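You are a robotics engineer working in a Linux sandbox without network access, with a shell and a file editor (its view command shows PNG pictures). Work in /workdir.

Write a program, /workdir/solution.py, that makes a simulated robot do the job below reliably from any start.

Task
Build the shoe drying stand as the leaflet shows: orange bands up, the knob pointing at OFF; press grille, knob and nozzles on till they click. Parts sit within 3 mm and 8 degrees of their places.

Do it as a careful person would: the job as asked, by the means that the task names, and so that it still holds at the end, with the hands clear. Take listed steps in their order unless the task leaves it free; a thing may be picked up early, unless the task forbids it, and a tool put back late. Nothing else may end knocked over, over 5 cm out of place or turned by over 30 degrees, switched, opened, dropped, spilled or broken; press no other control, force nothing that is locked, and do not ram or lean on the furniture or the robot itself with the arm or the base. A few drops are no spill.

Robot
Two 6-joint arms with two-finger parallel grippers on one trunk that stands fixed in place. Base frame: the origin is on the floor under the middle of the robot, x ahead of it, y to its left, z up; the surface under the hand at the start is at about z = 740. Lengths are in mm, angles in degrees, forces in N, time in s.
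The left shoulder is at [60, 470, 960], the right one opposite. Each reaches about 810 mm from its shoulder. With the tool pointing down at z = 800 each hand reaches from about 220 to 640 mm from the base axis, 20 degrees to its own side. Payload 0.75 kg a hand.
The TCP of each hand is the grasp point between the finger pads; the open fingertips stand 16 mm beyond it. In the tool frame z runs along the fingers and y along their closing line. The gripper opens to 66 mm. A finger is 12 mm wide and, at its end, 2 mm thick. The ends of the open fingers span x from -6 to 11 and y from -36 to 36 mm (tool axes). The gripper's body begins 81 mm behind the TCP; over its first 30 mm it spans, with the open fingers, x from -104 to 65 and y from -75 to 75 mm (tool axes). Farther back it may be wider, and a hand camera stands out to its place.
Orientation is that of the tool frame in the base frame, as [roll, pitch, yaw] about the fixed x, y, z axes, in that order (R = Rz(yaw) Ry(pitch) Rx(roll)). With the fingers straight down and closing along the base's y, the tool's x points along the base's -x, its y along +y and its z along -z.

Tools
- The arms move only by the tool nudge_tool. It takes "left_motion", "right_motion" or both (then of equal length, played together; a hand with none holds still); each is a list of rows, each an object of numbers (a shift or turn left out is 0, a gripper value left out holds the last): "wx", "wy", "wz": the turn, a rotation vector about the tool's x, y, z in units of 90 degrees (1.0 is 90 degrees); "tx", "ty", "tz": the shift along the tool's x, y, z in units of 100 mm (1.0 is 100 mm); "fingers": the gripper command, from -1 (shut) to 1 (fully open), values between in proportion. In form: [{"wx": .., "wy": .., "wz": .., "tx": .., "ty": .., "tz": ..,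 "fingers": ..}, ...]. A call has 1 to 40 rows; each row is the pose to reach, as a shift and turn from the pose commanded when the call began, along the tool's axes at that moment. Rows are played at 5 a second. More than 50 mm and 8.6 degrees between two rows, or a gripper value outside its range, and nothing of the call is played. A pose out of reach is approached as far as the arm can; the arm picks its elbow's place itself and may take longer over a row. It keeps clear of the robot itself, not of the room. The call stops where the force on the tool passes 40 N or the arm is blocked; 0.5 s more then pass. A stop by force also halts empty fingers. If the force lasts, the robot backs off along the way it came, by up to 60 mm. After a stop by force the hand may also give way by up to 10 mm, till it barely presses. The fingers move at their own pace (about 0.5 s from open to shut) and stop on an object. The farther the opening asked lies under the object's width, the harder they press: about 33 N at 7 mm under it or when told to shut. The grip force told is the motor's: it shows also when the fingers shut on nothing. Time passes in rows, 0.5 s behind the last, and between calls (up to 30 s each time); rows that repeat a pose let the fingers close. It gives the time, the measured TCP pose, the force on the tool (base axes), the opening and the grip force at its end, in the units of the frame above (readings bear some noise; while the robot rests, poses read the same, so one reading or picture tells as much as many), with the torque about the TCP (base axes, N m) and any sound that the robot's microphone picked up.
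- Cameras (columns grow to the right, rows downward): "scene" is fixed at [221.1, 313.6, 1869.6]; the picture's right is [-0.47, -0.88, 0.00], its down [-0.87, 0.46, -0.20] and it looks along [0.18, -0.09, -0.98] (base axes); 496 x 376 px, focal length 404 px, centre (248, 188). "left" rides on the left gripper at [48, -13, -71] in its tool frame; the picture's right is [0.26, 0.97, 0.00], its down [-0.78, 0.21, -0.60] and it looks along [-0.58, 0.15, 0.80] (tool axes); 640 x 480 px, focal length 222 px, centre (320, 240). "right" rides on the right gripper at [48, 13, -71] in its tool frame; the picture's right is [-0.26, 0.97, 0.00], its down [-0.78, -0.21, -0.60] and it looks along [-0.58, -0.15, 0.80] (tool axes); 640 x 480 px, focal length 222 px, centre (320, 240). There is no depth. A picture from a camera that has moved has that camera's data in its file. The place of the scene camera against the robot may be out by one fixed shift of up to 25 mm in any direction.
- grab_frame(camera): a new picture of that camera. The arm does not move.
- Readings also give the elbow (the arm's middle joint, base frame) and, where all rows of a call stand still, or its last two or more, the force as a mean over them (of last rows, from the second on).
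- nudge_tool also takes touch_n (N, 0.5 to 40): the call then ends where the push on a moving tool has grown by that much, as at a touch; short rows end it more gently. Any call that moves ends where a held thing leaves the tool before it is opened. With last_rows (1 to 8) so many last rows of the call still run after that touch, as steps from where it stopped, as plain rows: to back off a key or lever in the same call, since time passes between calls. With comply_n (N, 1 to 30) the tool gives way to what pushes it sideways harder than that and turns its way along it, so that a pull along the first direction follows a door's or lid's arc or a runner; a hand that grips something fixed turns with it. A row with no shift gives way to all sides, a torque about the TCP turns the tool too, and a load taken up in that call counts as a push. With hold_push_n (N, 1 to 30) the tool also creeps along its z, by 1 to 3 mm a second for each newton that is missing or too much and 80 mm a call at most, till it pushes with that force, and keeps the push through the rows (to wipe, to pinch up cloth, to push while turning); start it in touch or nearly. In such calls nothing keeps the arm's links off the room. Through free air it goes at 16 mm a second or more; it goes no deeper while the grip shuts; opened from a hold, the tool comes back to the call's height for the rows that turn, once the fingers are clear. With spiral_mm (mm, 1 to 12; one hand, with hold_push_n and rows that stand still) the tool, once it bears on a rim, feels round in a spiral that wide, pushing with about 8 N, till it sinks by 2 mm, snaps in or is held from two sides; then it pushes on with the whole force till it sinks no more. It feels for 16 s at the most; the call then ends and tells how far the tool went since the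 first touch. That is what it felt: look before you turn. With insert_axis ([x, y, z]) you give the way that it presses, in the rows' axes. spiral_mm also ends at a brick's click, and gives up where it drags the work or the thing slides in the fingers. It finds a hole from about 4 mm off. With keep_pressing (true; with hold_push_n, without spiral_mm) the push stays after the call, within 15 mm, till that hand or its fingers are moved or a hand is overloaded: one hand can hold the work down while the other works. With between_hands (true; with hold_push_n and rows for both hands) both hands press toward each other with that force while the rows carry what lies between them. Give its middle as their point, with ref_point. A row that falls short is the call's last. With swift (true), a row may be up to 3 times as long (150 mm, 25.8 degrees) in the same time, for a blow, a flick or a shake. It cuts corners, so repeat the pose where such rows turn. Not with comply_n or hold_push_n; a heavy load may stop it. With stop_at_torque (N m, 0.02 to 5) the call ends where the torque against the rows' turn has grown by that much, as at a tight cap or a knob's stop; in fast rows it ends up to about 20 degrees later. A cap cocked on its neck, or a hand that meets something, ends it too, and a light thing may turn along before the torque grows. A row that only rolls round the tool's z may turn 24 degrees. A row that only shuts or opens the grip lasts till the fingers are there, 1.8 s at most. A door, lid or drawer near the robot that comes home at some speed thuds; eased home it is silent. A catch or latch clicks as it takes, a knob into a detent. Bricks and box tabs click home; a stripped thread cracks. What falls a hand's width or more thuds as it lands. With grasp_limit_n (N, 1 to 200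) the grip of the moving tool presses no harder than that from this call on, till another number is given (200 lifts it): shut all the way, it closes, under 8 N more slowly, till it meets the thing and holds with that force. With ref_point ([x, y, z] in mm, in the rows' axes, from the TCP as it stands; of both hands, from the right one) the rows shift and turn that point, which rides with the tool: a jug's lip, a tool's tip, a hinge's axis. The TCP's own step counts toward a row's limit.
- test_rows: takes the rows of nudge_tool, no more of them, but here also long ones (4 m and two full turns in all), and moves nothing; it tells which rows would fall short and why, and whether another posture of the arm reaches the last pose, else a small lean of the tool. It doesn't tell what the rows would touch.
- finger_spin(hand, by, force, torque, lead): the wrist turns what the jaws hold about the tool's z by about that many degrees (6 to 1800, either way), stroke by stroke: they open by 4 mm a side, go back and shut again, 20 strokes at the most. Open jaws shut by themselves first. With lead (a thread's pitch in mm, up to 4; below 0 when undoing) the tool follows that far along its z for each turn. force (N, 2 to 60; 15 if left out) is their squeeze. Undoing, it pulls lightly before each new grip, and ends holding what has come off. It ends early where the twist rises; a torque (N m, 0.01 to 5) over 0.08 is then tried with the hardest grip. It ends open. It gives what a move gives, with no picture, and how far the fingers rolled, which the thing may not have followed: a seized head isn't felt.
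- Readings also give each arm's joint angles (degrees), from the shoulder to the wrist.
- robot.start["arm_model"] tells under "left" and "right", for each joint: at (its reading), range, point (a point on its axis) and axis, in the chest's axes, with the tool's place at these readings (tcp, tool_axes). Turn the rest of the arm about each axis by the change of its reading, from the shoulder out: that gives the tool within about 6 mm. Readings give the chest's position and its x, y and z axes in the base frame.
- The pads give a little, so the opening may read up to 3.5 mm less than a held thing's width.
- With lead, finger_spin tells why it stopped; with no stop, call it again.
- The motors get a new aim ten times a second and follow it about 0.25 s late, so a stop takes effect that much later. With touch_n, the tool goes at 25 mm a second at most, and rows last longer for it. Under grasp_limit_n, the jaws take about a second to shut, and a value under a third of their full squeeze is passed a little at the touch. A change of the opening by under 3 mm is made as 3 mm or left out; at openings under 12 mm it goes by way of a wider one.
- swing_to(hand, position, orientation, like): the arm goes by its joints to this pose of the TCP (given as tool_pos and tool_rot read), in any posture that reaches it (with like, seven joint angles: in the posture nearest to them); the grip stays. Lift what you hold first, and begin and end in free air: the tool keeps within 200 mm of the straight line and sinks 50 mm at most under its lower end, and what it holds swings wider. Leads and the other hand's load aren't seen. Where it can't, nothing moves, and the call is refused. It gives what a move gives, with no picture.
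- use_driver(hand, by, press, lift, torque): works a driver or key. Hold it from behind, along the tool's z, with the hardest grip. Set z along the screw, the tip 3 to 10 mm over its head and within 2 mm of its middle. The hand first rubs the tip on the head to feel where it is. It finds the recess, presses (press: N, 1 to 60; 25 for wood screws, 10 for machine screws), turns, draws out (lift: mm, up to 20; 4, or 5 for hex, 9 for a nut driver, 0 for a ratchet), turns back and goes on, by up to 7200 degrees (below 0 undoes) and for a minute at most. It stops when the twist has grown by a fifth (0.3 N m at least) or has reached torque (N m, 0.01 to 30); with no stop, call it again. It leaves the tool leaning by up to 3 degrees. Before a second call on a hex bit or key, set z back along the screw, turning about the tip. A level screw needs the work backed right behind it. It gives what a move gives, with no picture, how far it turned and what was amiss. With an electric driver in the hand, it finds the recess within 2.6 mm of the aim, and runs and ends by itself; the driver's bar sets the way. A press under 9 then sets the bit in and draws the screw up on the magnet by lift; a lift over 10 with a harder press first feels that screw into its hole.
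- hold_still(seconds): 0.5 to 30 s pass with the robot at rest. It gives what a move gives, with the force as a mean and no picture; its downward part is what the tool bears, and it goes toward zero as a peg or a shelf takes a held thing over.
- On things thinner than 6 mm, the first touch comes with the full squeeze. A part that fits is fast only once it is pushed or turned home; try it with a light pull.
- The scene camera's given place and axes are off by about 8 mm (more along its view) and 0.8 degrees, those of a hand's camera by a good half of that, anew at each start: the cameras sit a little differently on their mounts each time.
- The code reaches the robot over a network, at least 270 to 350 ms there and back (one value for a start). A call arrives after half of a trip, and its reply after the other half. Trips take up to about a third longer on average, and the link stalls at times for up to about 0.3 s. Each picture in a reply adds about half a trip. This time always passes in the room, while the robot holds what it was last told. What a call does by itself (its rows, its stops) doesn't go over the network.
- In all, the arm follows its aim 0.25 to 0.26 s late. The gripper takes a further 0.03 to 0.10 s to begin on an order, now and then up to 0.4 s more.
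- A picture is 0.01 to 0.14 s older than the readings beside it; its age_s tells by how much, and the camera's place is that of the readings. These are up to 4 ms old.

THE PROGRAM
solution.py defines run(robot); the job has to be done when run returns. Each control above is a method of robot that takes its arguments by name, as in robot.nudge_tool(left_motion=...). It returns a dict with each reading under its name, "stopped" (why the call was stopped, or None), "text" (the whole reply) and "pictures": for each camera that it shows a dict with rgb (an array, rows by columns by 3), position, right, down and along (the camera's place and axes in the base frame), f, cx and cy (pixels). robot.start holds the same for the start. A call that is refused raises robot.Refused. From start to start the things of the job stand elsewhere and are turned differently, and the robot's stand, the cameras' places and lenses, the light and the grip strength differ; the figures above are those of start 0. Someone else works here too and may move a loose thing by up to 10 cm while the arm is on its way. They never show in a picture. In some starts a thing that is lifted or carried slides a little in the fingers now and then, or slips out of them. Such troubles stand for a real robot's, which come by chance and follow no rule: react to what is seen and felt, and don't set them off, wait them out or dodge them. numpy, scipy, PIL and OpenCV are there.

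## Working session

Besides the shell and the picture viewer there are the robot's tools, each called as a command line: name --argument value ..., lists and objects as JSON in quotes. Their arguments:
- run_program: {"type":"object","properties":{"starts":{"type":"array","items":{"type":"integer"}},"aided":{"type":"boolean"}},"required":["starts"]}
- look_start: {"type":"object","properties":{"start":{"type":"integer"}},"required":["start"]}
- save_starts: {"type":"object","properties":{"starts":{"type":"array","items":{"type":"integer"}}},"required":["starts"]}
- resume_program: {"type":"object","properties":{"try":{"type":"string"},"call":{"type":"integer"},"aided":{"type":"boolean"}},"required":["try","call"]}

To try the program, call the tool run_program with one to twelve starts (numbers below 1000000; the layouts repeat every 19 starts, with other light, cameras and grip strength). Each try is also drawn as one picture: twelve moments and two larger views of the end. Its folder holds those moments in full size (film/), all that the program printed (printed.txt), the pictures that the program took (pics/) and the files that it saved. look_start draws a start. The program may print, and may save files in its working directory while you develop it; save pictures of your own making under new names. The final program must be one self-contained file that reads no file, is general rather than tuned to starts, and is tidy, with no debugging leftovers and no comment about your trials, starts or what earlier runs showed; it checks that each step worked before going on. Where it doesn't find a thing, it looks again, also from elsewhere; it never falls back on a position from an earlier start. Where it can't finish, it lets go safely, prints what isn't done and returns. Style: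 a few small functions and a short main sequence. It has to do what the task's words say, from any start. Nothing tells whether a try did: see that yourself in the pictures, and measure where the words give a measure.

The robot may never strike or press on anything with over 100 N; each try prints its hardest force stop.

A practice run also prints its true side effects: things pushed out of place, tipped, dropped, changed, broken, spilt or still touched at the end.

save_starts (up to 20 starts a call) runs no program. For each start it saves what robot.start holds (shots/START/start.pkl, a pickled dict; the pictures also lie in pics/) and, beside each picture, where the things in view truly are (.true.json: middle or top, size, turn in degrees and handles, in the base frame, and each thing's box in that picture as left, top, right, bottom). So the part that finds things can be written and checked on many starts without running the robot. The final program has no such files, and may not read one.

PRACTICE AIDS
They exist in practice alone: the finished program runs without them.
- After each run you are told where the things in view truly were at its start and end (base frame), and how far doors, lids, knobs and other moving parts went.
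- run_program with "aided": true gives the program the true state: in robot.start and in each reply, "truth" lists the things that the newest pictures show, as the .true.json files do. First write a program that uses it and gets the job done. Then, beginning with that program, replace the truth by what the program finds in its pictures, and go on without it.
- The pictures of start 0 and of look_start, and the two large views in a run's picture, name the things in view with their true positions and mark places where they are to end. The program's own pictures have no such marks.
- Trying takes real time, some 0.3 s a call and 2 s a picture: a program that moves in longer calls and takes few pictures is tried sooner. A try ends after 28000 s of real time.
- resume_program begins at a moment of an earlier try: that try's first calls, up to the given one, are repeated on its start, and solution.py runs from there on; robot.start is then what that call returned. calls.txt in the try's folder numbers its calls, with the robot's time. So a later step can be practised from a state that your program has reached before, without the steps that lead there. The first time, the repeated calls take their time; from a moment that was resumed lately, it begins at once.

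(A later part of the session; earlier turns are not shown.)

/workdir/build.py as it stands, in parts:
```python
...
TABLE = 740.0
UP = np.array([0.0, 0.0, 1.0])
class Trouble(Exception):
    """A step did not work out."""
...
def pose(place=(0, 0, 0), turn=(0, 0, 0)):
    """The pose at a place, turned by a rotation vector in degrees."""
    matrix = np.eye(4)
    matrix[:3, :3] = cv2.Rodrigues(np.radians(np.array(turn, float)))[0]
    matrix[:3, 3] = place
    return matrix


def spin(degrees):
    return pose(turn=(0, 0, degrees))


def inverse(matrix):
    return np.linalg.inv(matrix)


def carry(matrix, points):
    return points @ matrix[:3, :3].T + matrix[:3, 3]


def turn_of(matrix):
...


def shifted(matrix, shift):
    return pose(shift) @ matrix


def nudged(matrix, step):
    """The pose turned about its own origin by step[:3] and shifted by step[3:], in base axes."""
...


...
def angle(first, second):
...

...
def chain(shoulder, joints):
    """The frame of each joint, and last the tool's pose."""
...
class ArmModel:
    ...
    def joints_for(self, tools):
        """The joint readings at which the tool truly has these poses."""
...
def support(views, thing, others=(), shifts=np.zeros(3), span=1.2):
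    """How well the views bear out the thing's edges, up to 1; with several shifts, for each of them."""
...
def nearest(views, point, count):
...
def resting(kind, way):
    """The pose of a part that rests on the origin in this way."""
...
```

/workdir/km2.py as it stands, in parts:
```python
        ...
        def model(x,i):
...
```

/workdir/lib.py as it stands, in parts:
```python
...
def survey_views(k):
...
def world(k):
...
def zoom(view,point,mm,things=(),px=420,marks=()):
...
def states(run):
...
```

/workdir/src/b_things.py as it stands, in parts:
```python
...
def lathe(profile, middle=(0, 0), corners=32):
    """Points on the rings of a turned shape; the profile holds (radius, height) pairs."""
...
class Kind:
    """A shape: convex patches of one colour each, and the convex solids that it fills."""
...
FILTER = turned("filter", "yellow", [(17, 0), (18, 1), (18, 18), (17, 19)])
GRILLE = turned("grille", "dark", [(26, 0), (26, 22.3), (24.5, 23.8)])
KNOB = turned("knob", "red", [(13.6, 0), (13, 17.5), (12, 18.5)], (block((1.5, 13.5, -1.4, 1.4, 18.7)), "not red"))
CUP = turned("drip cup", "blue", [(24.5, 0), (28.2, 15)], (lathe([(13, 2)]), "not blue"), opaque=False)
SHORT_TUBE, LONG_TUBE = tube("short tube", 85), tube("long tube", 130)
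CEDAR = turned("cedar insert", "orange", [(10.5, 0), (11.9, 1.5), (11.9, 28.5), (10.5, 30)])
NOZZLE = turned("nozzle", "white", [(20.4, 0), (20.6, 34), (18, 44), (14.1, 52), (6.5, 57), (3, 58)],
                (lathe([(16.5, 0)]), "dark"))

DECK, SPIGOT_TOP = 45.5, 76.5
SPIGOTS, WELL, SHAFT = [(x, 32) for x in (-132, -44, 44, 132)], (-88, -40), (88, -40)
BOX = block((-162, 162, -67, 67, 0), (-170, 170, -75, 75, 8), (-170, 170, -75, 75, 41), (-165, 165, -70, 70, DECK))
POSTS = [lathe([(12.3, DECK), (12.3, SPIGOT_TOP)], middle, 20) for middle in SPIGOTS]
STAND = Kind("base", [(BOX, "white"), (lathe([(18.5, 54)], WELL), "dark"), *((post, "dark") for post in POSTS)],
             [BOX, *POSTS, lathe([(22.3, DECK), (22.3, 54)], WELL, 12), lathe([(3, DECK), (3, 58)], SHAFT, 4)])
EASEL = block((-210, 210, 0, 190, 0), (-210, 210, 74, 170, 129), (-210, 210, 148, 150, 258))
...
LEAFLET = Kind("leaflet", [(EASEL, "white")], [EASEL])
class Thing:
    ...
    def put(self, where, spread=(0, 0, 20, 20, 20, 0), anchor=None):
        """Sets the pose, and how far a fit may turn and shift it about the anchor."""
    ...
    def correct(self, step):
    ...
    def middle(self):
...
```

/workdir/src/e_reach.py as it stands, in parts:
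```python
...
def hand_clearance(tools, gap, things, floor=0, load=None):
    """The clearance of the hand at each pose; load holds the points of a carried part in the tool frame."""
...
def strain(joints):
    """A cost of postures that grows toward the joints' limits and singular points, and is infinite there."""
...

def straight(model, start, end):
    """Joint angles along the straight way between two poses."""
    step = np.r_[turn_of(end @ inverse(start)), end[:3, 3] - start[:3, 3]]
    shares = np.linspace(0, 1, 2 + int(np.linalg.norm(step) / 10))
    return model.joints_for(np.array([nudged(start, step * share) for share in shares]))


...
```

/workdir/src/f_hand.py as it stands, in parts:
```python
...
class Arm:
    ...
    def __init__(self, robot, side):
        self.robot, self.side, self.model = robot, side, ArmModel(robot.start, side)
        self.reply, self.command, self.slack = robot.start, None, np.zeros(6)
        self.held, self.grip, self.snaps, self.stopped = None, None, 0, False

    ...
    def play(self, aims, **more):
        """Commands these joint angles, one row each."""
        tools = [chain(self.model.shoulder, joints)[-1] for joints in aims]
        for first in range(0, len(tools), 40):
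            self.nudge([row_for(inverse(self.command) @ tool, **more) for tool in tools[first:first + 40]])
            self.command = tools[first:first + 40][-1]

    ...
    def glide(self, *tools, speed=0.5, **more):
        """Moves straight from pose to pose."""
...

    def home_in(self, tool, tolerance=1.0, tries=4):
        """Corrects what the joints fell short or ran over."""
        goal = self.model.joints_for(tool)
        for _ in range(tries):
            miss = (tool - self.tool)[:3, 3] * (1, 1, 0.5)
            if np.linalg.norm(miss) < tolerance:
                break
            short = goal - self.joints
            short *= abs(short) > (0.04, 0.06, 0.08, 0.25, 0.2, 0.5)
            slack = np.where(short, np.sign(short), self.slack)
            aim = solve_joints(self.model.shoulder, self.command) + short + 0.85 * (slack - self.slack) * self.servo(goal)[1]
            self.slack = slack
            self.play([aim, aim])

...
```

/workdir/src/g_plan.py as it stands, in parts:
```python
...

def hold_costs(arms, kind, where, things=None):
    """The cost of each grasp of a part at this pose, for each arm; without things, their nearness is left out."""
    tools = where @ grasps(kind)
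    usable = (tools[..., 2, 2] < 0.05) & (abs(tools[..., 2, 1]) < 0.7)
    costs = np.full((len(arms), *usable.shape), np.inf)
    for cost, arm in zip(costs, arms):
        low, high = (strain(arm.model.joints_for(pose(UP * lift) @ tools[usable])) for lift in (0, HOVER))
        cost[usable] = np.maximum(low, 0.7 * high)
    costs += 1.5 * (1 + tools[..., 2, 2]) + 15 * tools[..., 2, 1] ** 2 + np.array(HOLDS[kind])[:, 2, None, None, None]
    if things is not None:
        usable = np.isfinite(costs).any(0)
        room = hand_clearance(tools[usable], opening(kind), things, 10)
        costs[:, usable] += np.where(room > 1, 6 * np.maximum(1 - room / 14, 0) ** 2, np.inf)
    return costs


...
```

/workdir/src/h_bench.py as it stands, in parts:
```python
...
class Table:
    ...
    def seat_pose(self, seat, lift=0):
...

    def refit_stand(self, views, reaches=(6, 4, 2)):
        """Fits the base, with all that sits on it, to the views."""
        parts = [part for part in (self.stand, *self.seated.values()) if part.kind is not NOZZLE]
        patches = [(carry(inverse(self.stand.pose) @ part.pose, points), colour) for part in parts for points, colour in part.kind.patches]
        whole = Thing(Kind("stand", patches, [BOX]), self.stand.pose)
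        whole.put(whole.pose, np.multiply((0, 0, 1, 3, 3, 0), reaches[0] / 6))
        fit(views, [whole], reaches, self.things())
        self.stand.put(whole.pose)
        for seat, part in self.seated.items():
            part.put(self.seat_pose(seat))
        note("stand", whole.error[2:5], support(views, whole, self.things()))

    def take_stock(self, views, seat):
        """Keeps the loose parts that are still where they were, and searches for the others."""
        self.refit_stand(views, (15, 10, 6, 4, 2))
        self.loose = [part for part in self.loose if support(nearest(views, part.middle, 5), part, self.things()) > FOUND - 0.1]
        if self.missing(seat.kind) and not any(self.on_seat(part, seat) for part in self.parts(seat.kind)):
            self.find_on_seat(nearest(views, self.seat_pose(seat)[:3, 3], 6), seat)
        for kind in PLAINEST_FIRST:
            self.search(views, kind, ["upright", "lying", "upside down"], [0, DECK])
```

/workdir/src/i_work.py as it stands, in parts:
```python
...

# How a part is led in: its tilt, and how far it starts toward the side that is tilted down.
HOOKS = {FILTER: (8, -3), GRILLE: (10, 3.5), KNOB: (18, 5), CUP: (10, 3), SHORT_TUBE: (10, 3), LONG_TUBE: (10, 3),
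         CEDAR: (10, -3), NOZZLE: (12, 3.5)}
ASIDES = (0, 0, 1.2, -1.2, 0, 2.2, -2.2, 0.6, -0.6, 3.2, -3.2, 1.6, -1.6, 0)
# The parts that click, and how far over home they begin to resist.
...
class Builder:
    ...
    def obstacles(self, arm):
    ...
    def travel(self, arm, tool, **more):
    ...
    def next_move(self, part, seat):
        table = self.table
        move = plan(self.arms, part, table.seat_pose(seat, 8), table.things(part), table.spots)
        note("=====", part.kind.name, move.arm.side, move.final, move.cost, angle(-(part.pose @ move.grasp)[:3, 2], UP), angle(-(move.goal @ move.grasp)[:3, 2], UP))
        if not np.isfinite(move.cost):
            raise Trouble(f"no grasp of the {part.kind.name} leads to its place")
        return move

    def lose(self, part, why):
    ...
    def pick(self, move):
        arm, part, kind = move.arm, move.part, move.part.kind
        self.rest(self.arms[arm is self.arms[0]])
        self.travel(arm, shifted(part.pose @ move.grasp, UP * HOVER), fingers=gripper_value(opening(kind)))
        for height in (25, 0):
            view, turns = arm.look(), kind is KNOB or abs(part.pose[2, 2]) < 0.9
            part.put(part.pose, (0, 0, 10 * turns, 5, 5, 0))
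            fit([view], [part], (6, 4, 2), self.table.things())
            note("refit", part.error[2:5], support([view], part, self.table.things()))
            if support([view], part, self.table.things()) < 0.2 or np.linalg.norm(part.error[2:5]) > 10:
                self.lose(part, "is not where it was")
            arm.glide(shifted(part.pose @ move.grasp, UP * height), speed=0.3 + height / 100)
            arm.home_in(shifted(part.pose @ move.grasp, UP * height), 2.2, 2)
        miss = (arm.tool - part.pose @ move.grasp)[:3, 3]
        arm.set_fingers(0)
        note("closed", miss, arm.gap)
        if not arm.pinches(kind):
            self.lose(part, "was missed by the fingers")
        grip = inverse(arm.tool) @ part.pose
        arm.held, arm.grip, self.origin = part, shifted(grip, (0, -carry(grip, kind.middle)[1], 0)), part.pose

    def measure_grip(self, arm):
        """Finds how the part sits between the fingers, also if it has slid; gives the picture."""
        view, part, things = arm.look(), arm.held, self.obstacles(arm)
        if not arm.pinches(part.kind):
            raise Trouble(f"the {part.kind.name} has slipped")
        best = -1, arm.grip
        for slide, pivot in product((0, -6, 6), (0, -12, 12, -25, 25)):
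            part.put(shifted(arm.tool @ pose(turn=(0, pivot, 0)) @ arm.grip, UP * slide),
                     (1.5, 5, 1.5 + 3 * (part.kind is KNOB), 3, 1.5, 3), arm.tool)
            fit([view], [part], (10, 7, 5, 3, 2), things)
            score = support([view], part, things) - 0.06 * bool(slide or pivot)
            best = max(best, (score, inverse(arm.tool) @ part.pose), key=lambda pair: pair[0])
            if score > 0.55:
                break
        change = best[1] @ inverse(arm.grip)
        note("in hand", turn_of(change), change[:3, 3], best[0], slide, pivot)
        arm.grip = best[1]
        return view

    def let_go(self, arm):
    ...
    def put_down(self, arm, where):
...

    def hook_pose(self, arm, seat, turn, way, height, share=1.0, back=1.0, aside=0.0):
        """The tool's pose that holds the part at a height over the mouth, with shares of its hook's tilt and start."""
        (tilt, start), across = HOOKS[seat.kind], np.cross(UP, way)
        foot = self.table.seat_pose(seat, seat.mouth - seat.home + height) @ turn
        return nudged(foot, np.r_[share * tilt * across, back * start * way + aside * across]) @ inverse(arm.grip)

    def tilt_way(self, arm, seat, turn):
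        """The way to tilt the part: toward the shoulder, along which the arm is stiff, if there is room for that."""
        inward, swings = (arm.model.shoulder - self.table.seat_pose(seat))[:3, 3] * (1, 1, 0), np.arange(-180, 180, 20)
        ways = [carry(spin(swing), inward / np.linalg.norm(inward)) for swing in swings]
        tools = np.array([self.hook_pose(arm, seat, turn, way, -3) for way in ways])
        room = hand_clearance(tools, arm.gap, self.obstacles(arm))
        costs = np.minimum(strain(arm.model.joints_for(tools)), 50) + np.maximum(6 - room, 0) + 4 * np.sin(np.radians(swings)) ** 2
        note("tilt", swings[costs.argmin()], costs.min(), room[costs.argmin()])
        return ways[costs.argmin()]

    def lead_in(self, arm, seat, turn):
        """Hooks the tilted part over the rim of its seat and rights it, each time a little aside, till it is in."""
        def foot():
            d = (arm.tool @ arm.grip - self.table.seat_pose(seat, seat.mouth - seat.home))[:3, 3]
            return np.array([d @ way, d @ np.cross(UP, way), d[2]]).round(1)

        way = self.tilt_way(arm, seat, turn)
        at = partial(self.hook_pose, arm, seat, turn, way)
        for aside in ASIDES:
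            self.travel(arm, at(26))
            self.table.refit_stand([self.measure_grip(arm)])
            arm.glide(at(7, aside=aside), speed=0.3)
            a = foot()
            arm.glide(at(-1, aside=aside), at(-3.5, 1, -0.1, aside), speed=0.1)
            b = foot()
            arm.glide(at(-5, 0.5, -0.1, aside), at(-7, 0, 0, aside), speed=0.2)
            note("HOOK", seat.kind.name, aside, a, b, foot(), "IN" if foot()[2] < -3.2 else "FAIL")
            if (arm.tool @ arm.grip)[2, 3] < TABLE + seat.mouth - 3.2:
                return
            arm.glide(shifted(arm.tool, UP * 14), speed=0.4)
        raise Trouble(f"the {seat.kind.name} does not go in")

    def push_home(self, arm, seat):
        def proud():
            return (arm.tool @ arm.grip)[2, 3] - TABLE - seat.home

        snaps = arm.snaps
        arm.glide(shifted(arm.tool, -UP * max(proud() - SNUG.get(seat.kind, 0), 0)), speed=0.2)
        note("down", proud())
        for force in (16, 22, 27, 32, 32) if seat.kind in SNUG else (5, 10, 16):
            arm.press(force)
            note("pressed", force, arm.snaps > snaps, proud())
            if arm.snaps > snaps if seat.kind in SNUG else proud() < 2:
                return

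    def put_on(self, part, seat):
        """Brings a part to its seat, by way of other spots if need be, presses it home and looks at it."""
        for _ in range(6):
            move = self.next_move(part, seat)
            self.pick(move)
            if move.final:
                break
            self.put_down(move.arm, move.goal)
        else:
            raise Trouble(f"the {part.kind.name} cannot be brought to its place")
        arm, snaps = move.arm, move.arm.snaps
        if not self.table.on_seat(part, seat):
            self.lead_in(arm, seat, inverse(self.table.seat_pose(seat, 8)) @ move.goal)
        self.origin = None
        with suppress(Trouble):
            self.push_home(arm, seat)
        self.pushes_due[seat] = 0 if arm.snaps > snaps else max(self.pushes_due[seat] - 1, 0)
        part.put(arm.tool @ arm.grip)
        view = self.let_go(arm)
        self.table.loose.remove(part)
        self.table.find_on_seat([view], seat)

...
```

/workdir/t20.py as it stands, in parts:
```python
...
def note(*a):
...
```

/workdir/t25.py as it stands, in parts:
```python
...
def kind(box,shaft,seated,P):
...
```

```bash
cd /workdir && python - <<'E'
import re
def sub(f,a,b):
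    s=open(f).read(); assert s.count(a)==1,(f,a,s.count(a)); open(f,'w').write(s.replace(a,b))
f='src/b_things.py'
sub(f,"DECK, SPIGOT_TOP = 45.5, 76.5","DECK, SPIGOT_TOP = 45.5, 75.8")
sub(f,"""POSTS = [lathe([(12.3, DECK), (12.3, SPIGOT_TOP)], middle, 20) for middle in SPIGOTS]
STAND = Kind("base", [(BOX, "white"), (lathe([(18.5, 54)], WELL), "dark"), *((post, "dark") for post in POSTS)],
             [BOX, *POSTS, lathe([(22.3, DECK), (22.3, 54)], WELL, 12), lathe([(3, DECK), (3, 58)], SHAFT, 4)])""",
"""POSTS = [lathe([(12.3, DECK), (12.3, 73), (11, SPIGOT_TOP)], middle, 20) for middle in SPIGOTS]
POSTS.append(lathe([(3, DECK), (3, 57.3), (2.3, 58)], SHAFT, 12))
STAND = Kind("base", [(BOX, "white"), (lathe([(18.4, 54)], WELL), "dark"), *((post, "dark") for post in POSTS)],
             [BOX, *POSTS, lathe([(22.3, DECK), (22.3, 54)], WELL, 12)])""")
f='src/h_bench.py'
sub(f,'''    def refit_stand(self, views, reaches=(6, 4, 2)):
        """Fits the base, with all that sits on it, to the views."""
        parts = [part for part in (self.stand, *self.seated.values()) if part.kind is not NOZZLE]
        patches = [(carry(inverse(self.stand.pose) @ part.pose, points), colour) for part in parts for points, colour in part.kind.patches]
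        whole = Thing(Kind("stand", patches, [BOX]), self.stand.pose)
        whole.put(whole.pose, np.multiply((0, 0, 1, 3, 3, 0), reaches[0] / 6))
''','''    def refit_stand(self, views, seat, reaches=(8, 6, 4, 2)):
        """Fits the base, with all that sits on it, to the views; what is at the seat counts threefold."""
        parts = [part for part in (self.stand, *self.seated.values()) if part.kind is not NOZZLE]
        patches = [(carry(inverse(self.stand.pose) @ part.pose, points), colour) for part in parts for points, colour in part.kind.patches]
        patches += 2 * [patch for patch in patches if math.dist(patch[0].mean(0)[:2], seat.place) < 10]
        whole = Thing(Kind("stand", patches, [BOX]), self.stand.pose)
        whole.put(whole.pose, np.multiply((0, 0, 0.7, 2, 2, 0), (reaches[0] / 8) ** 2), self.stand.pose @ pose((*seat.place, 0)))
''')
sub(f,"self.refit_stand(views, (15, 10, 6, 4, 2))","self.refit_stand(views, seat, (15, 10, 6, 4, 2))")
f='src/e_reach.py'
sub(f,'''def straight(model, start, end):
    """Joint angles along the straight way between two poses."""
    step = np.r_[turn_of(end @ inverse(start)), end[:3, 3] - start[:3, 3]]
    shares = np.linspace(0, 1, 2 + int(np.linalg.norm(step) / 10))
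    return model.joints_for(np.array([nudged(start, step * share) for share in shares]))
''','''def between(start, end, shift=10, turn=10):
    """Poses along the straight way from start to end, no farther apart than the shift and the turn."""
    step = np.r_[turn_of(end @ inverse(start)), end[:3, 3] - start[:3, 3]]
    count = 2 + int(max(np.linalg.norm(step[:3]) / turn, np.linalg.norm(step[3:]) / shift))
    return np.array([nudged(start, step * share) for share in np.linspace(0, 1, count)])


def straight(model, start, end):
    return model.joints_for(between(start, end))
''')
f='src/f_hand.py'
sub(f,'''        tools = [chain(self.model.shoulder, joints)[-1] for joints in aims]
        for first''','''        ends = [self.command, *(chain(self.model.shoulder, joints)[-1] for joints in aims)]
        tools = [tool for leg in zip(ends, ends[1:]) for tool in between(*leg, 48, 8.3)[1:]]
        for first''')
sub(f,'''    def home_in(self, tool, tolerance=1.0, tries=4):''','''    def home_in(self, tool, tolerance, tries):''')
sub(f,'''            miss = (tool - self.tool)[:3, 3] * (1, 1, 0.5)
            if np.linalg.norm(miss) < tolerance:''','''            if math.dist(tool[:3, 3], self.tool[:3, 3]) < tolerance:''')
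f='src/g_plan.py'
sub(f,'''def hold_costs(arms, kind, where, things=None):
    """The cost of each grasp of a part at this pose, for each arm; without things, their nearness is left out."""''',
'''def hold_costs(arms, kind, where, things=None):
    """The cost of each grasp of a part at this pose, for each arm; without things, their nearness is left out."""''')
sub(f,'''        cost[usable] = np.maximum(low, 0.7 * high)
''','''        cost[usable] = np.maximum(low, 0.7 * high)
        for tool in arm.failures:
            cost += 3 * np.exp(-(((tools - tool) * (1.6, 1.6, 1.6, 0.02)) ** 2).sum((-1, -2)))
''')
f='src/f_hand.py'
sub(f,"self.held, self.grip, self.snaps, self.stopped = None, None, 0, False","self.held, self.grip, self.snaps, self.stopped, self.failures = None, None, 0, False, []")
f='src/i_work.py'
sub(f,'''# How a part is led in: its tilt, and how far it starts toward the side that is tilted down.
HOOKS = {FILTER: (8, -3), GRILLE: (10, 3.5), KNOB: (18, 5), CUP: (10, 3), SHORT_TUBE: (10, 3), LONG_TUBE: (10, 3),
         CEDAR: (10, -3), NOZZLE: (12, 3.5)}
ASIDES = (0, 0, 1.2, -1.2, 0, 2.2, -2.2, 0.6, -0.6, 3.2, -3.2, 1.6, -1.6, 0)''',
'''# How a part is led in: its tilt, how far it starts toward the side that is tilted down, and its height over the mouth.
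HOOKS = {FILTER: (8, -4, 0), GRILLE: (12, 5, 0.5), KNOB: (20, 5.5, -2), CUP: (10, 4, -0.5), SHORT_TUBE: (10, 4, -0.5),
         LONG_TUBE: (10, 4, -0.5), CEDAR: (10, -3.5, -0.5), NOZZLE: (13, 5, 0)}
ASIDES = (0, 0, 1.3, -1.3, 2.4, -2.4, 0)''')
sub(f,'''            arm.home_in(shifted(part.pose @ move.grasp, UP * height), 2.2, 2)''','''            arm.home_in(shifted(part.pose @ move.grasp, UP * height), 1.7 + height / 15, 3)''')
sub(f,'''        arm.grip = best[1]
''','''        arm.grip = best[1]
        part.put(arm.tool @ arm.grip)
''')
s=open(f).read()
a=s.index("    def hook_pose"); b=s.index("    def push_home")
s=s[:a]+'''    def hook_pose(self, arm, seat, turn, way, height, share=1.0, back=1.0, aside=0.0):
        """The tool's pose that holds the part at a height over the mouth, with shares of its hook's tilt and start."""
        (tilt, start, _), across = HOOKS[seat.kind], np.cross(UP, way)
        foot = self.table.seat_pose(seat, seat.mouth - seat.home + height) @ turn
        return nudged(foot, np.r_[share * tilt * across, back * start * way + aside * across]) @ inverse(arm.grip)

    def tilt_way(self, arm, seat, turn):
        """The way to tilt the part: toward or from the shoulder, where the arm is stiff, if there is room for that."""
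        inward, swings = (arm.model.shoulder - self.table.seat_pose(seat))[:3, 3] * (1, 1, 0), np.arange(-180, 180, 20)
        ways = [carry(spin(swing), inward / np.linalg.norm(inward)) for swing in swings]
        tools = np.array([self.hook_pose(arm, seat, turn, way, -3, share) for share in (1, 0) for way in ways])
        room = hand_clearance(tools, arm.gap, self.obstacles(arm)).reshape(2, -1).min(0)
        costs = strain(arm.model.joints_for(tools)).reshape(2, -1).max(0) + np.where(room > -1.5, np.maximum(6 - room, 0), np.inf)
        best = np.argmin(costs + 4 * np.sin(np.radians(swings)) ** 2)
        note("tilt", swings[best], costs[best], room[best])
        if np.isinf(costs[best]):
            raise Trouble(f"the {seat.kind.name} is held badly")
        return ways[best]

    def lead_in(self, arm, seat, turn):
        """Hooks the tilted part over the rim of its seat and rights it, each time a little aside, till it is in."""
        def foot():  # dev
            d = (arm.tool @ arm.grip - self.table.seat_pose(seat, seat.mouth - seat.home))[:3, 3]  # dev
            return np.array([d @ way, d @ np.cross(UP, way), d[2]]).round(1)  # dev
        dip = HOOKS[seat.kind][2]
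        for aside in ASIDES:
            way = self.tilt_way(arm, seat, turn)
            at = partial(self.hook_pose, arm, seat, turn, way, aside=aside)
            self.travel(arm, at(26))
            self.table.refit_stand([self.measure_grip(arm)], seat)
            arm.glide(at(7), speed=0.3)
            a = foot()  # dev
            arm.glide(at(dip + 0.5), at(dip, 1, -0.6), speed=0.1)
            b = foot()  # dev
            arm.glide(at(dip - 2.8, 0.7, -0.5), at(-7, 0, -0.1), speed=0.2)
            note("HOOK", seat.kind.name, aside, a, b, foot(), "IN" if foot()[2] < -3.2 else "FAIL")
            if (arm.tool @ arm.grip)[2, 3] < TABLE + seat.mouth - 3.2:
                return
            arm.glide(shifted(arm.tool, UP * 14), speed=0.4)
        raise Trouble(f"the {seat.kind.name} does not go in")

'''+s[b:]
open(f,'w').write(s)
sub(f,'''        if not np.isfinite(move.cost):
            raise Trouble(f"no grasp of the {part.kind.name} leads to its place")
''','''        if not np.isfinite(move.cost):
            raise Trouble(f"no grasp of the {part.kind.name} leads to its place")
        move.arm.failures += [part.pose @ move.grasp, move.goal @ move.grasp]
''')
sub(f,'''            self.put_down(move.arm, move.goal)
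        else:''','''            self.put_down(move.arm, move.goal)
            del move.arm.failures[-2:]
        else:''')
sub(f,'''        self.origin = None
        with suppress''','''        self.origin = None
        del arm.failures[-2:]
        with suppress''')
E
bash mk.sh dev/full.py; cat dev/full.py rep.py
cat > t26.py <<'E'
from lib import *
for k in range(19):
    arms,T=world(k); rigs,V=survey_views(k)
    for a in arms: rigs[a.side].correct(a.model.error)
    out=[]
    for t in T:
        if t.kind in (STAND,LEAFLET,NOZZLE,CEDAR,FILTER): continue
        near=nearest(V,t.middle,5); o=[x for x in T if x is not t]
        f=Thing(t.kind,pose((*t.middle[:2],TABLE))@resting(t.kind,'upside down'))
        a,b=support(near,t,o),support(near,f,o)
        if b>a-.08: out.append('%s %.2f %.2f'%(t.kind.name,a,b))
    print(k,out)
E
python t26.py
```

```text
def run(robot):
    REC[0] = Recorder(robot); main(REC[0])
import sys,glob,re
# compact report of runs: rep.py 014
for d in sorted(glob.glob('/workdir/runs/%s*'%sys.argv[1])):
    L=open(d+'/log.txt').read().split('\n'); out=''; 
    for l in L:
        w=l.split()
        if len(w)<3: continue
        if w[2]=='=====': 
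            i=w.index('left') if 'left' in w else w.index('right'); out+=' %s%s%s'%(w[3][:3],w[i][0].upper(),'' if w[i+1]=='True' else '>')
        elif w[2]=='HOOK': out+='+' if w[-1]=='IN' else 'x'
        elif w[2]=='pressed': out+='!' if w[4]=='True' else '.'
        elif w[2]=='TROUBLE': out+=' [%s: %s]'%(w[0],' '.join(w[3:])[:70])
        elif w[2]=='>>' and 'snap' not in l: out+=' {%s: %s}'%(w[0],' '.join(w[3:])[:60])
        elif w[2]=='search' and int(w[0])>60: out+=' S'
    print(d.split('/')[-1],L[-2].split()[1],out,'||',open(d+'/printed.txt').read().strip().split('\n')[-1][:150])
0 ['knob 0.88 0.81', 'grille 0.89 0.89']
1 ['long tube 0.67 0.67', 'grille 0.92 0.92']
2 ['long tube 0.71 0.63', 'grille 0.77 0.75']
3 ['grille 0.89 0.88']
4 ['knob 0.89 0.84', 'grille 0.88 0.88']
5 ['knob 0.87 0.79', 'grille 0.80 0.79']
6 ['grille 0.90 0.89']
7 ['knob 0.88 0.81', 'grille 0.82 0.83']
8 ['short tube 0.49 0.43', 'grille 0.90 0.91']
9 ['grille 0.83 0.83']
10 ['grille 0.62 0.61']
11 ['knob 0.85 0.78', 'grille 0.81 0.81']
12 ['short tube 0.41 0.34', 'knob 0.85 0.77', 'grille 0.90 0.90']
13 ['grille 0.76 0.77']
14 ['short tube 0.44 0.41', 'grille 0.85 0.84']
15 ['grille 0.91 0.91']
16 ['knob 0.86 0.79', 'grille 0.65 0.65']
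17 ['knob 0.84 0.80', 'grille 0.89 0.89']
18 ['grille 0.80 0.79']
```

```bash
cd /workdir && cat > t27.py <<'E'
from lib import *
G=[];U=[]
for k in range(19):
    arms,T=world(k); rigs,V=survey_views(k)
    for a in arms: rigs[a.side].correct(a.model.error)
    for t in T:
        near=nearest(V,t.middle,5); o=[x for x in T if x is not t]
        if t.kind is GRILLE: G.append(zoom(near[0],t.middle,36,px=120))
        if t.kind in(SHORT_TUBE,LONG_TUBE):
            f=Thing(t.kind,pose((*t.middle[:2],TABLE))@resting(t.kind,'upside down'))
            if support(near,f,o)>support(near,t,o)-.08:
                v=max(near,key=lambda v:angle(v.eye-t.middle,UP)); U.append(zoom(v,t.middle,80,[t],px=240))
G.append(G[0]*0)
cv2.imwrite('/tmp/a.png',np.vstack([np.hstack(G[:10]),np.hstack(G[10:]),np.hstack((U+[U[0]*0]*5)[:5])])[...,::-1])
E
python t27.py
```

```text
(no output)
```

View /tmp/a.png

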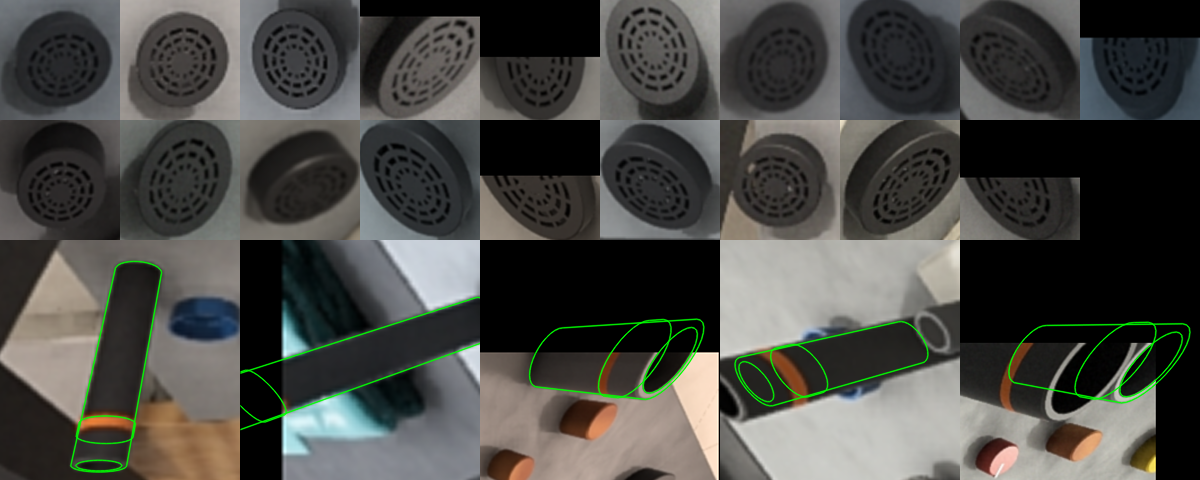

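run_program --starts '[21,24,25,27]'

```text
start 21: the program ran to its end; ended at 1080 s after 447 calls; force stops 0; side effects: none; picture: runs/016_start21/film.png
truly, at the start (base frame, mm): drying stand base middle [498.0, 207.0, 778.0], turned -95.0 degrees; drip cup middle [290.0, 429.0, 747.0], turned -145.0 degrees; short air tube middle [330.0, 226.0, 782.0], turned -132.0 degrees; cedar insert middle [599.0, 628.0, 755.0], turned 20.0 degrees; drip cup middle [474.0, -54.0, 747.0], turned 113.0 degrees; short air tube middle [667.0, 330.0, 782.0], turned -36.0 degrees; cedar insert middle [512.0, 504.0, 755.0], turned -153.0 degrees; drip cup middle [311.0, 554.0, 747.0], turned -164.0 degrees; long air tube middle [313.0, 26.0, 805.0], turned 5.0 degrees; cedar insert middle [560.0, -205.0, 755.0], turned 152.0 degrees; drip cup middle [356.0, -38.0, 747.0], turned 172.0 degrees; long air tube middle [443.0, 746.0, 805.0], turned -84.0 degrees; cedar insert middle [348.0, -245.0, 755.0], turned 79.0 degrees; air filter middle [470.0, 440.0, 749.0], turned 111.0 degrees; air nozzle middle [377.0, 470.0, 761.0], turned -87.0 degrees; air nozzle middle [317.0, 652.0, 761.0], turned -66.0 degrees
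truly, at the end (base frame, mm): drying stand base middle [498.0, 207.0, 778.0], turned -95.0 degrees; drip cup middle [534.0, 248.0, 793.0], turned 130.0 degrees; short air tube middle [535.0, 247.0, 832.0], turned -77.0 degrees; drip cup middle [519.0, 72.0, 793.0], turned 159.0 degrees; short air tube middle [543.0, 336.0, 832.0], turned 73.0 degrees; drip cup middle [542.0, 335.0, 793.0], turned 99.0 degrees; long air tube middle [518.0, 72.0, 855.0], turned 102.0 degrees; drip cup middle [526.0, 160.0, 793.0], turned -174.0 degrees; long air tube middle [526.0, 160.0, 855.0], turned 111.0 degrees; cedar insert middle [518.0, 71.0, 919.0], turned -21.0 degrees; air filter middle [468.0, 298.0, 795.0], turned 67.0 degrees; air nozzle middle [535.0, 248.0, 886.0], turned -163.0 degrees; air nozzle middle [542.0, 335.0, 886.0], turned 76.0 degrees; air nozzle middle [526.0, 160.0, 930.0], turned 169.0 degrees; air nozzle middle [518.0, 73.0, 931.0], turned -97.0 degrees; filter grille middle [467.0, 298.0, 798.0], turned -165.0 degrees
The stand is built.

start 24: the program ran to its end; ended at 1770 s after 702 calls; force stops 0; side effects: none; picture: runs/016_start24/film.png
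truly, at the start (base frame, mm): drying stand base middle [447.0, 240.0, 778.0], turned 87.0 degrees; drip cup middle [541.0, 509.0, 747.0], turned -165.0 degrees; short air tube middle [597.0, -45.0, 782.0], turned 57.0 degrees; cedar insert middle [564.0, 313.0, 755.0], turned 123.0 degrees; drip cup middle [320.0, -51.0, 747.0], turned -145.0 degrees; short air tube middle [566.0, 259.0, 782.0], turned -131.0 degrees; cedar insert middle [292.0, 454.0, 755.0], turned 26.0 degrees; drip cup middle [449.0, 733.0, 747.0], turned -129.0 degrees; long air tube middle [569.0, -214.0, 805.0], turned -10.0 degrees; cedar insert middle [278.0, 31.0, 755.0], turned 78.0 degrees; drip cup middle [316.0, -167.0, 747.0], turned 177.0 degrees; long air tube middle [322.0, 307.0, 805.0], turned -103.0 degrees; cedar insert middle [354.0, -249.0, 755.0], turned -32.0 degrees; air filter middle [342.0, 29.0, 749.0], turned -77.0 degrees; air nozzle middle [489.0, 645.0, 761.0], turned 159.0 degrees; air nozzle middle [420.0, 498.0, 761.0], turned -59.0 degrees
truly, at the end (base frame, mm): drying stand base middle [447.0, 240.0, 778.0], turned 87.0 degrees; drip cup middle [417.0, 286.0, 793.0], turned 167.0 degrees; short air tube middle [409.0, 109.0, 832.0], turned 69.0 degrees; drip cup middle [413.0, 198.0, 793.0], turned -138.0 degrees; short air tube middle [413.0, 198.0, 832.0], turned 166.0 degrees; drip cup middle [422.0, 373.0, 793.0], turned 30.0 degrees; long air tube middle [417.0, 285.0, 855.0], turned 144.0 degrees; drip cup middle [409.0, 109.0, 793.0], turned 75.0 degrees; long air tube middle [421.0, 373.0, 855.0], turned -107.0 degrees; air filter middle [482.0, 150.0, 795.0], turned -61.0 degrees; air nozzle middle [421.0, 373.0, 931.0], turned 76.0 degrees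; air nozzle middle [417.0, 286.0, 931.0], turned -111.0 degrees; air nozzle middle [409.0, 110.0, 886.0], turned -168.0 degrees; air nozzle middle [413.0, 198.0, 885.0], turned -174.0 degrees; filter grille middle [483.0, 150.0, 798.0], turned -35.0 degrees; timer knob middle [491.0, 326.0, 796.0], turned 87.0 degrees
Trying again: the drip cup is not where it was.
Trying again: the short tube is not where it was.
Trying again: the short tube is not where it was.
The stand is built.

start 25: the program ran to its end; ended at 1429 s after 612 calls; force stops 0; side effects: none; picture: runs/016_start25/film.png
truly, at the start (base frame, mm): drying stand base middle [484.0, 319.0, 778.0], turned -88.0 degrees; drip cup middle [338.0, 707.0, 747.0], turned -114.0 degrees; short air tube middle [624.0, -15.0, 782.0], turned 80.0 degrees; cedar insert middle [339.0, 826.0, 755.0], turned 20.0 degrees; drip cup middle [328.0, 53.0, 747.0], turned 126.0 degrees; short air tube middle [712.0, 519.0, 782.0], turned -66.0 degrees; cedar insert middle [525.0, 755.0, 755.0], turned -99.0 degrees; drip cup middle [300.0, 611.0, 747.0], turned 54.0 degrees; long air tube middle [302.0, 181.0, 805.0], turned -49.0 degrees; cedar insert middle [308.0, 284.0, 755.0], turned 79.0 degrees; drip cup middle [331.0, -118.0, 747.0], turned -42.0 degrees; long air tube middle [793.0, 564.0, 805.0], turned -170.0 degrees; cedar insert middle [647.0, 123.0, 755.0], turned 153.0 degrees; air filter middle [620.0, 328.0, 749.0], turned -151.0 degrees; air nozzle middle [544.0, 546.0, 761.0], turned 111.0 degrees; air nozzle middle [514.0, 651.0, 761.0], turned -137.0 degrees
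truly, at the end (base frame, mm): drying stand base middle [484.0, 319.0, 778.0], turned -88.0 degrees; drip cup middle [512.0, 453.0, 793.0], turned 108.0 degrees; short air tube middle [515.0, 364.0, 832.0], turned 163.0 degrees; drip cup middle [517.0, 276.0, 793.0], turned -44.0 degrees; short air tube middle [512.0, 452.0, 832.0], turned -128.0 degrees; drip cup middle [514.0, 364.0, 793.0], turned 136.0 degrees; long air tube middle [519.0, 188.0, 855.0], turned -15.0 degrees; drip cup middle [520.0, 188.0, 793.0], turned -61.0 degrees; long air tube middle [517.0, 276.0, 855.0], turned 112.0 degrees; air nozzle middle [515.0, 363.0, 886.0], turned 100.0 degrees; air nozzle middle [512.0, 452.0, 886.0], turned 90.0 degrees; air nozzle middle [520.0, 188.0, 931.0], turned -164.0 degrees; air nozzle middle [517.0, 276.0, 930.0], turned 180.0 degrees; filter grille middle [441.0, 406.0, 798.0], turned 68.0 degrees; timer knob middle [446.0, 230.0, 796.0], turned -87.0 degrees; stud block middle [545.0, -655.0, 750.0], turned -90.0 degrees
Trying again: the cedar insert is not where it was.
The stand is built.

start 27: the program ran to its end; ended at 1530 s after 697 calls; force stops 0; side effects: none; picture: runs/016_start27/film.png
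truly, at the start (base frame, mm): drying stand base middle [577.0, 181.0, 778.0], turned -80.0 degrees; drip cup middle [363.0, 587.0, 747.0], turned 119.0 degrees; short air tube middle [298.0, 32.0, 782.0], turned 105.0 degrees; cedar insert middle [490.0, 489.0, 755.0], turned 75.0 degrees; drip cup middle [604.0, -83.0, 747.0], turned -62.0 degrees; short air tube middle [540.0, 464.0, 782.0], turned -10.0 degrees; cedar insert middle [363.0, 54.0, 755.0], turned -125.0 degrees; drip cup middle [327.0, 477.0, 747.0], turned 49.0 degrees; long air tube middle [418.0, -254.0, 805.0], turned -65.0 degrees; cedar insert middle [427.0, 76.0, 755.0], turned 130.0 degrees; drip cup middle [487.0, -166.0, 747.0], turned 169.0 degrees; long air tube middle [410.0, 282.0, 805.0], turned -5.0 degrees; cedar insert middle [309.0, 93.0, 755.0], turned 142.0 degrees; air filter middle [439.0, -89.0, 749.0], turned -97.0 degrees; air nozzle middle [569.0, 533.0, 761.0], turned 25.0 degrees; air nozzle middle [396.0, 385.0, 761.0], turned -17.0 degrees
truly, at the end (base frame, mm): drying stand base middle [576.0, 181.0, 778.0], turned -80.0 degrees; drip cup middle [585.0, 317.0, 793.0], turned -147.0 degrees; short air tube middle [600.0, 230.0, 832.0], turned -135.0 degrees; drip cup middle [616.0, 143.0, 793.0], turned -9.0 degrees; short air tube middle [585.0, 317.0, 832.0], turned 151.0 degrees; drip cup middle [600.0, 230.0, 793.0], turned 118.0 degrees; long air tube middle [630.0, 56.0, 855.0], turned -17.0 degrees; drip cup middle [630.0, 57.0, 793.0], turned 49.0 degrees; long air tube middle [615.0, 143.0, 855.0], turned -67.0 degrees; air nozzle middle [585.0, 316.0, 886.0], turned 64.0 degrees; air nozzle middle [601.0, 230.0, 886.0], turned -149.0 degrees;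 air nozzle middle [616.0, 143.0, 930.0], turned 179.0 degrees; air nozzle middle [631.0, 56.0, 931.0], turned 155.0 degrees; filter grille middle [522.0, 261.0, 798.0], turned 47.0 degrees; timer knob middle [552.0, 87.0, 796.0], turned -78.0 degrees; folded teal t-shirt middle [470.0, 900.0, 771.0], turned -89.0 degrees
Trying again: the nozzle does not go in.
The stand is built.
```

```bash
cd /workdir && cp solution.py keep_016.py && python rep.py 016
```

```text
016_start21 t1073  filL+. griL+.! knoLxxx+! driL+. driL+. driL+. driL+. shoL+. shoL+. lonL+. lonL+. cedL+. cedL+. cedR> cedL+. cedR+. nozL+.! nozL+.! nozR> nozL+.! nozR+..! || The stand is built.
016_start24 t1764  filLx+. griL+.! knoL+.! driR [109: the drip cup is not where it was] S driRxxxxxx+. driL+. driL+. driL+. shoR+. shoL [283: the short tube is not where it was] S shoL [327: the short tube is not where it was] S shoL+. lonR> lonL+. lonL+. cedR+. cedL+. cedL+. cedL+. cedL... nozR> nozLx+.! nozLxx+..! nozL..... nozL+! nozL+.! || The stand is built.
016_start25 t1421  filL+. griL+..! knoL+.! driL+. driL+. driL+. driL+. shoL+. shoR> shoL+. lonL+. lonL+. cedL+. cedL [280: the cedar insert is not where it was] S cedL+. cedL+. cedL+. nozLxxxxxx+! nozLxxxxx+.! nozR> nozLxxxxxx+.! nozL..... nozR> nozL+.! || The stand is built.
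016_start27 t1520  filR> filLx+.. griL+.! knoL+....! driL+. driL+. driR> driL+... driR> driLx+.. shoL+. shoL+. lonL+. lonR> lonL+. cedL+. cedL+. cedL+. cedL... cedL... cedL+. cedL... cedL... nozLxxxxxxx [535: the nozzle does not go in] nozL+..! nozLx.! nozR> nozLxxxxx+.! nozR> nozLx+.! || The stand is built.
```

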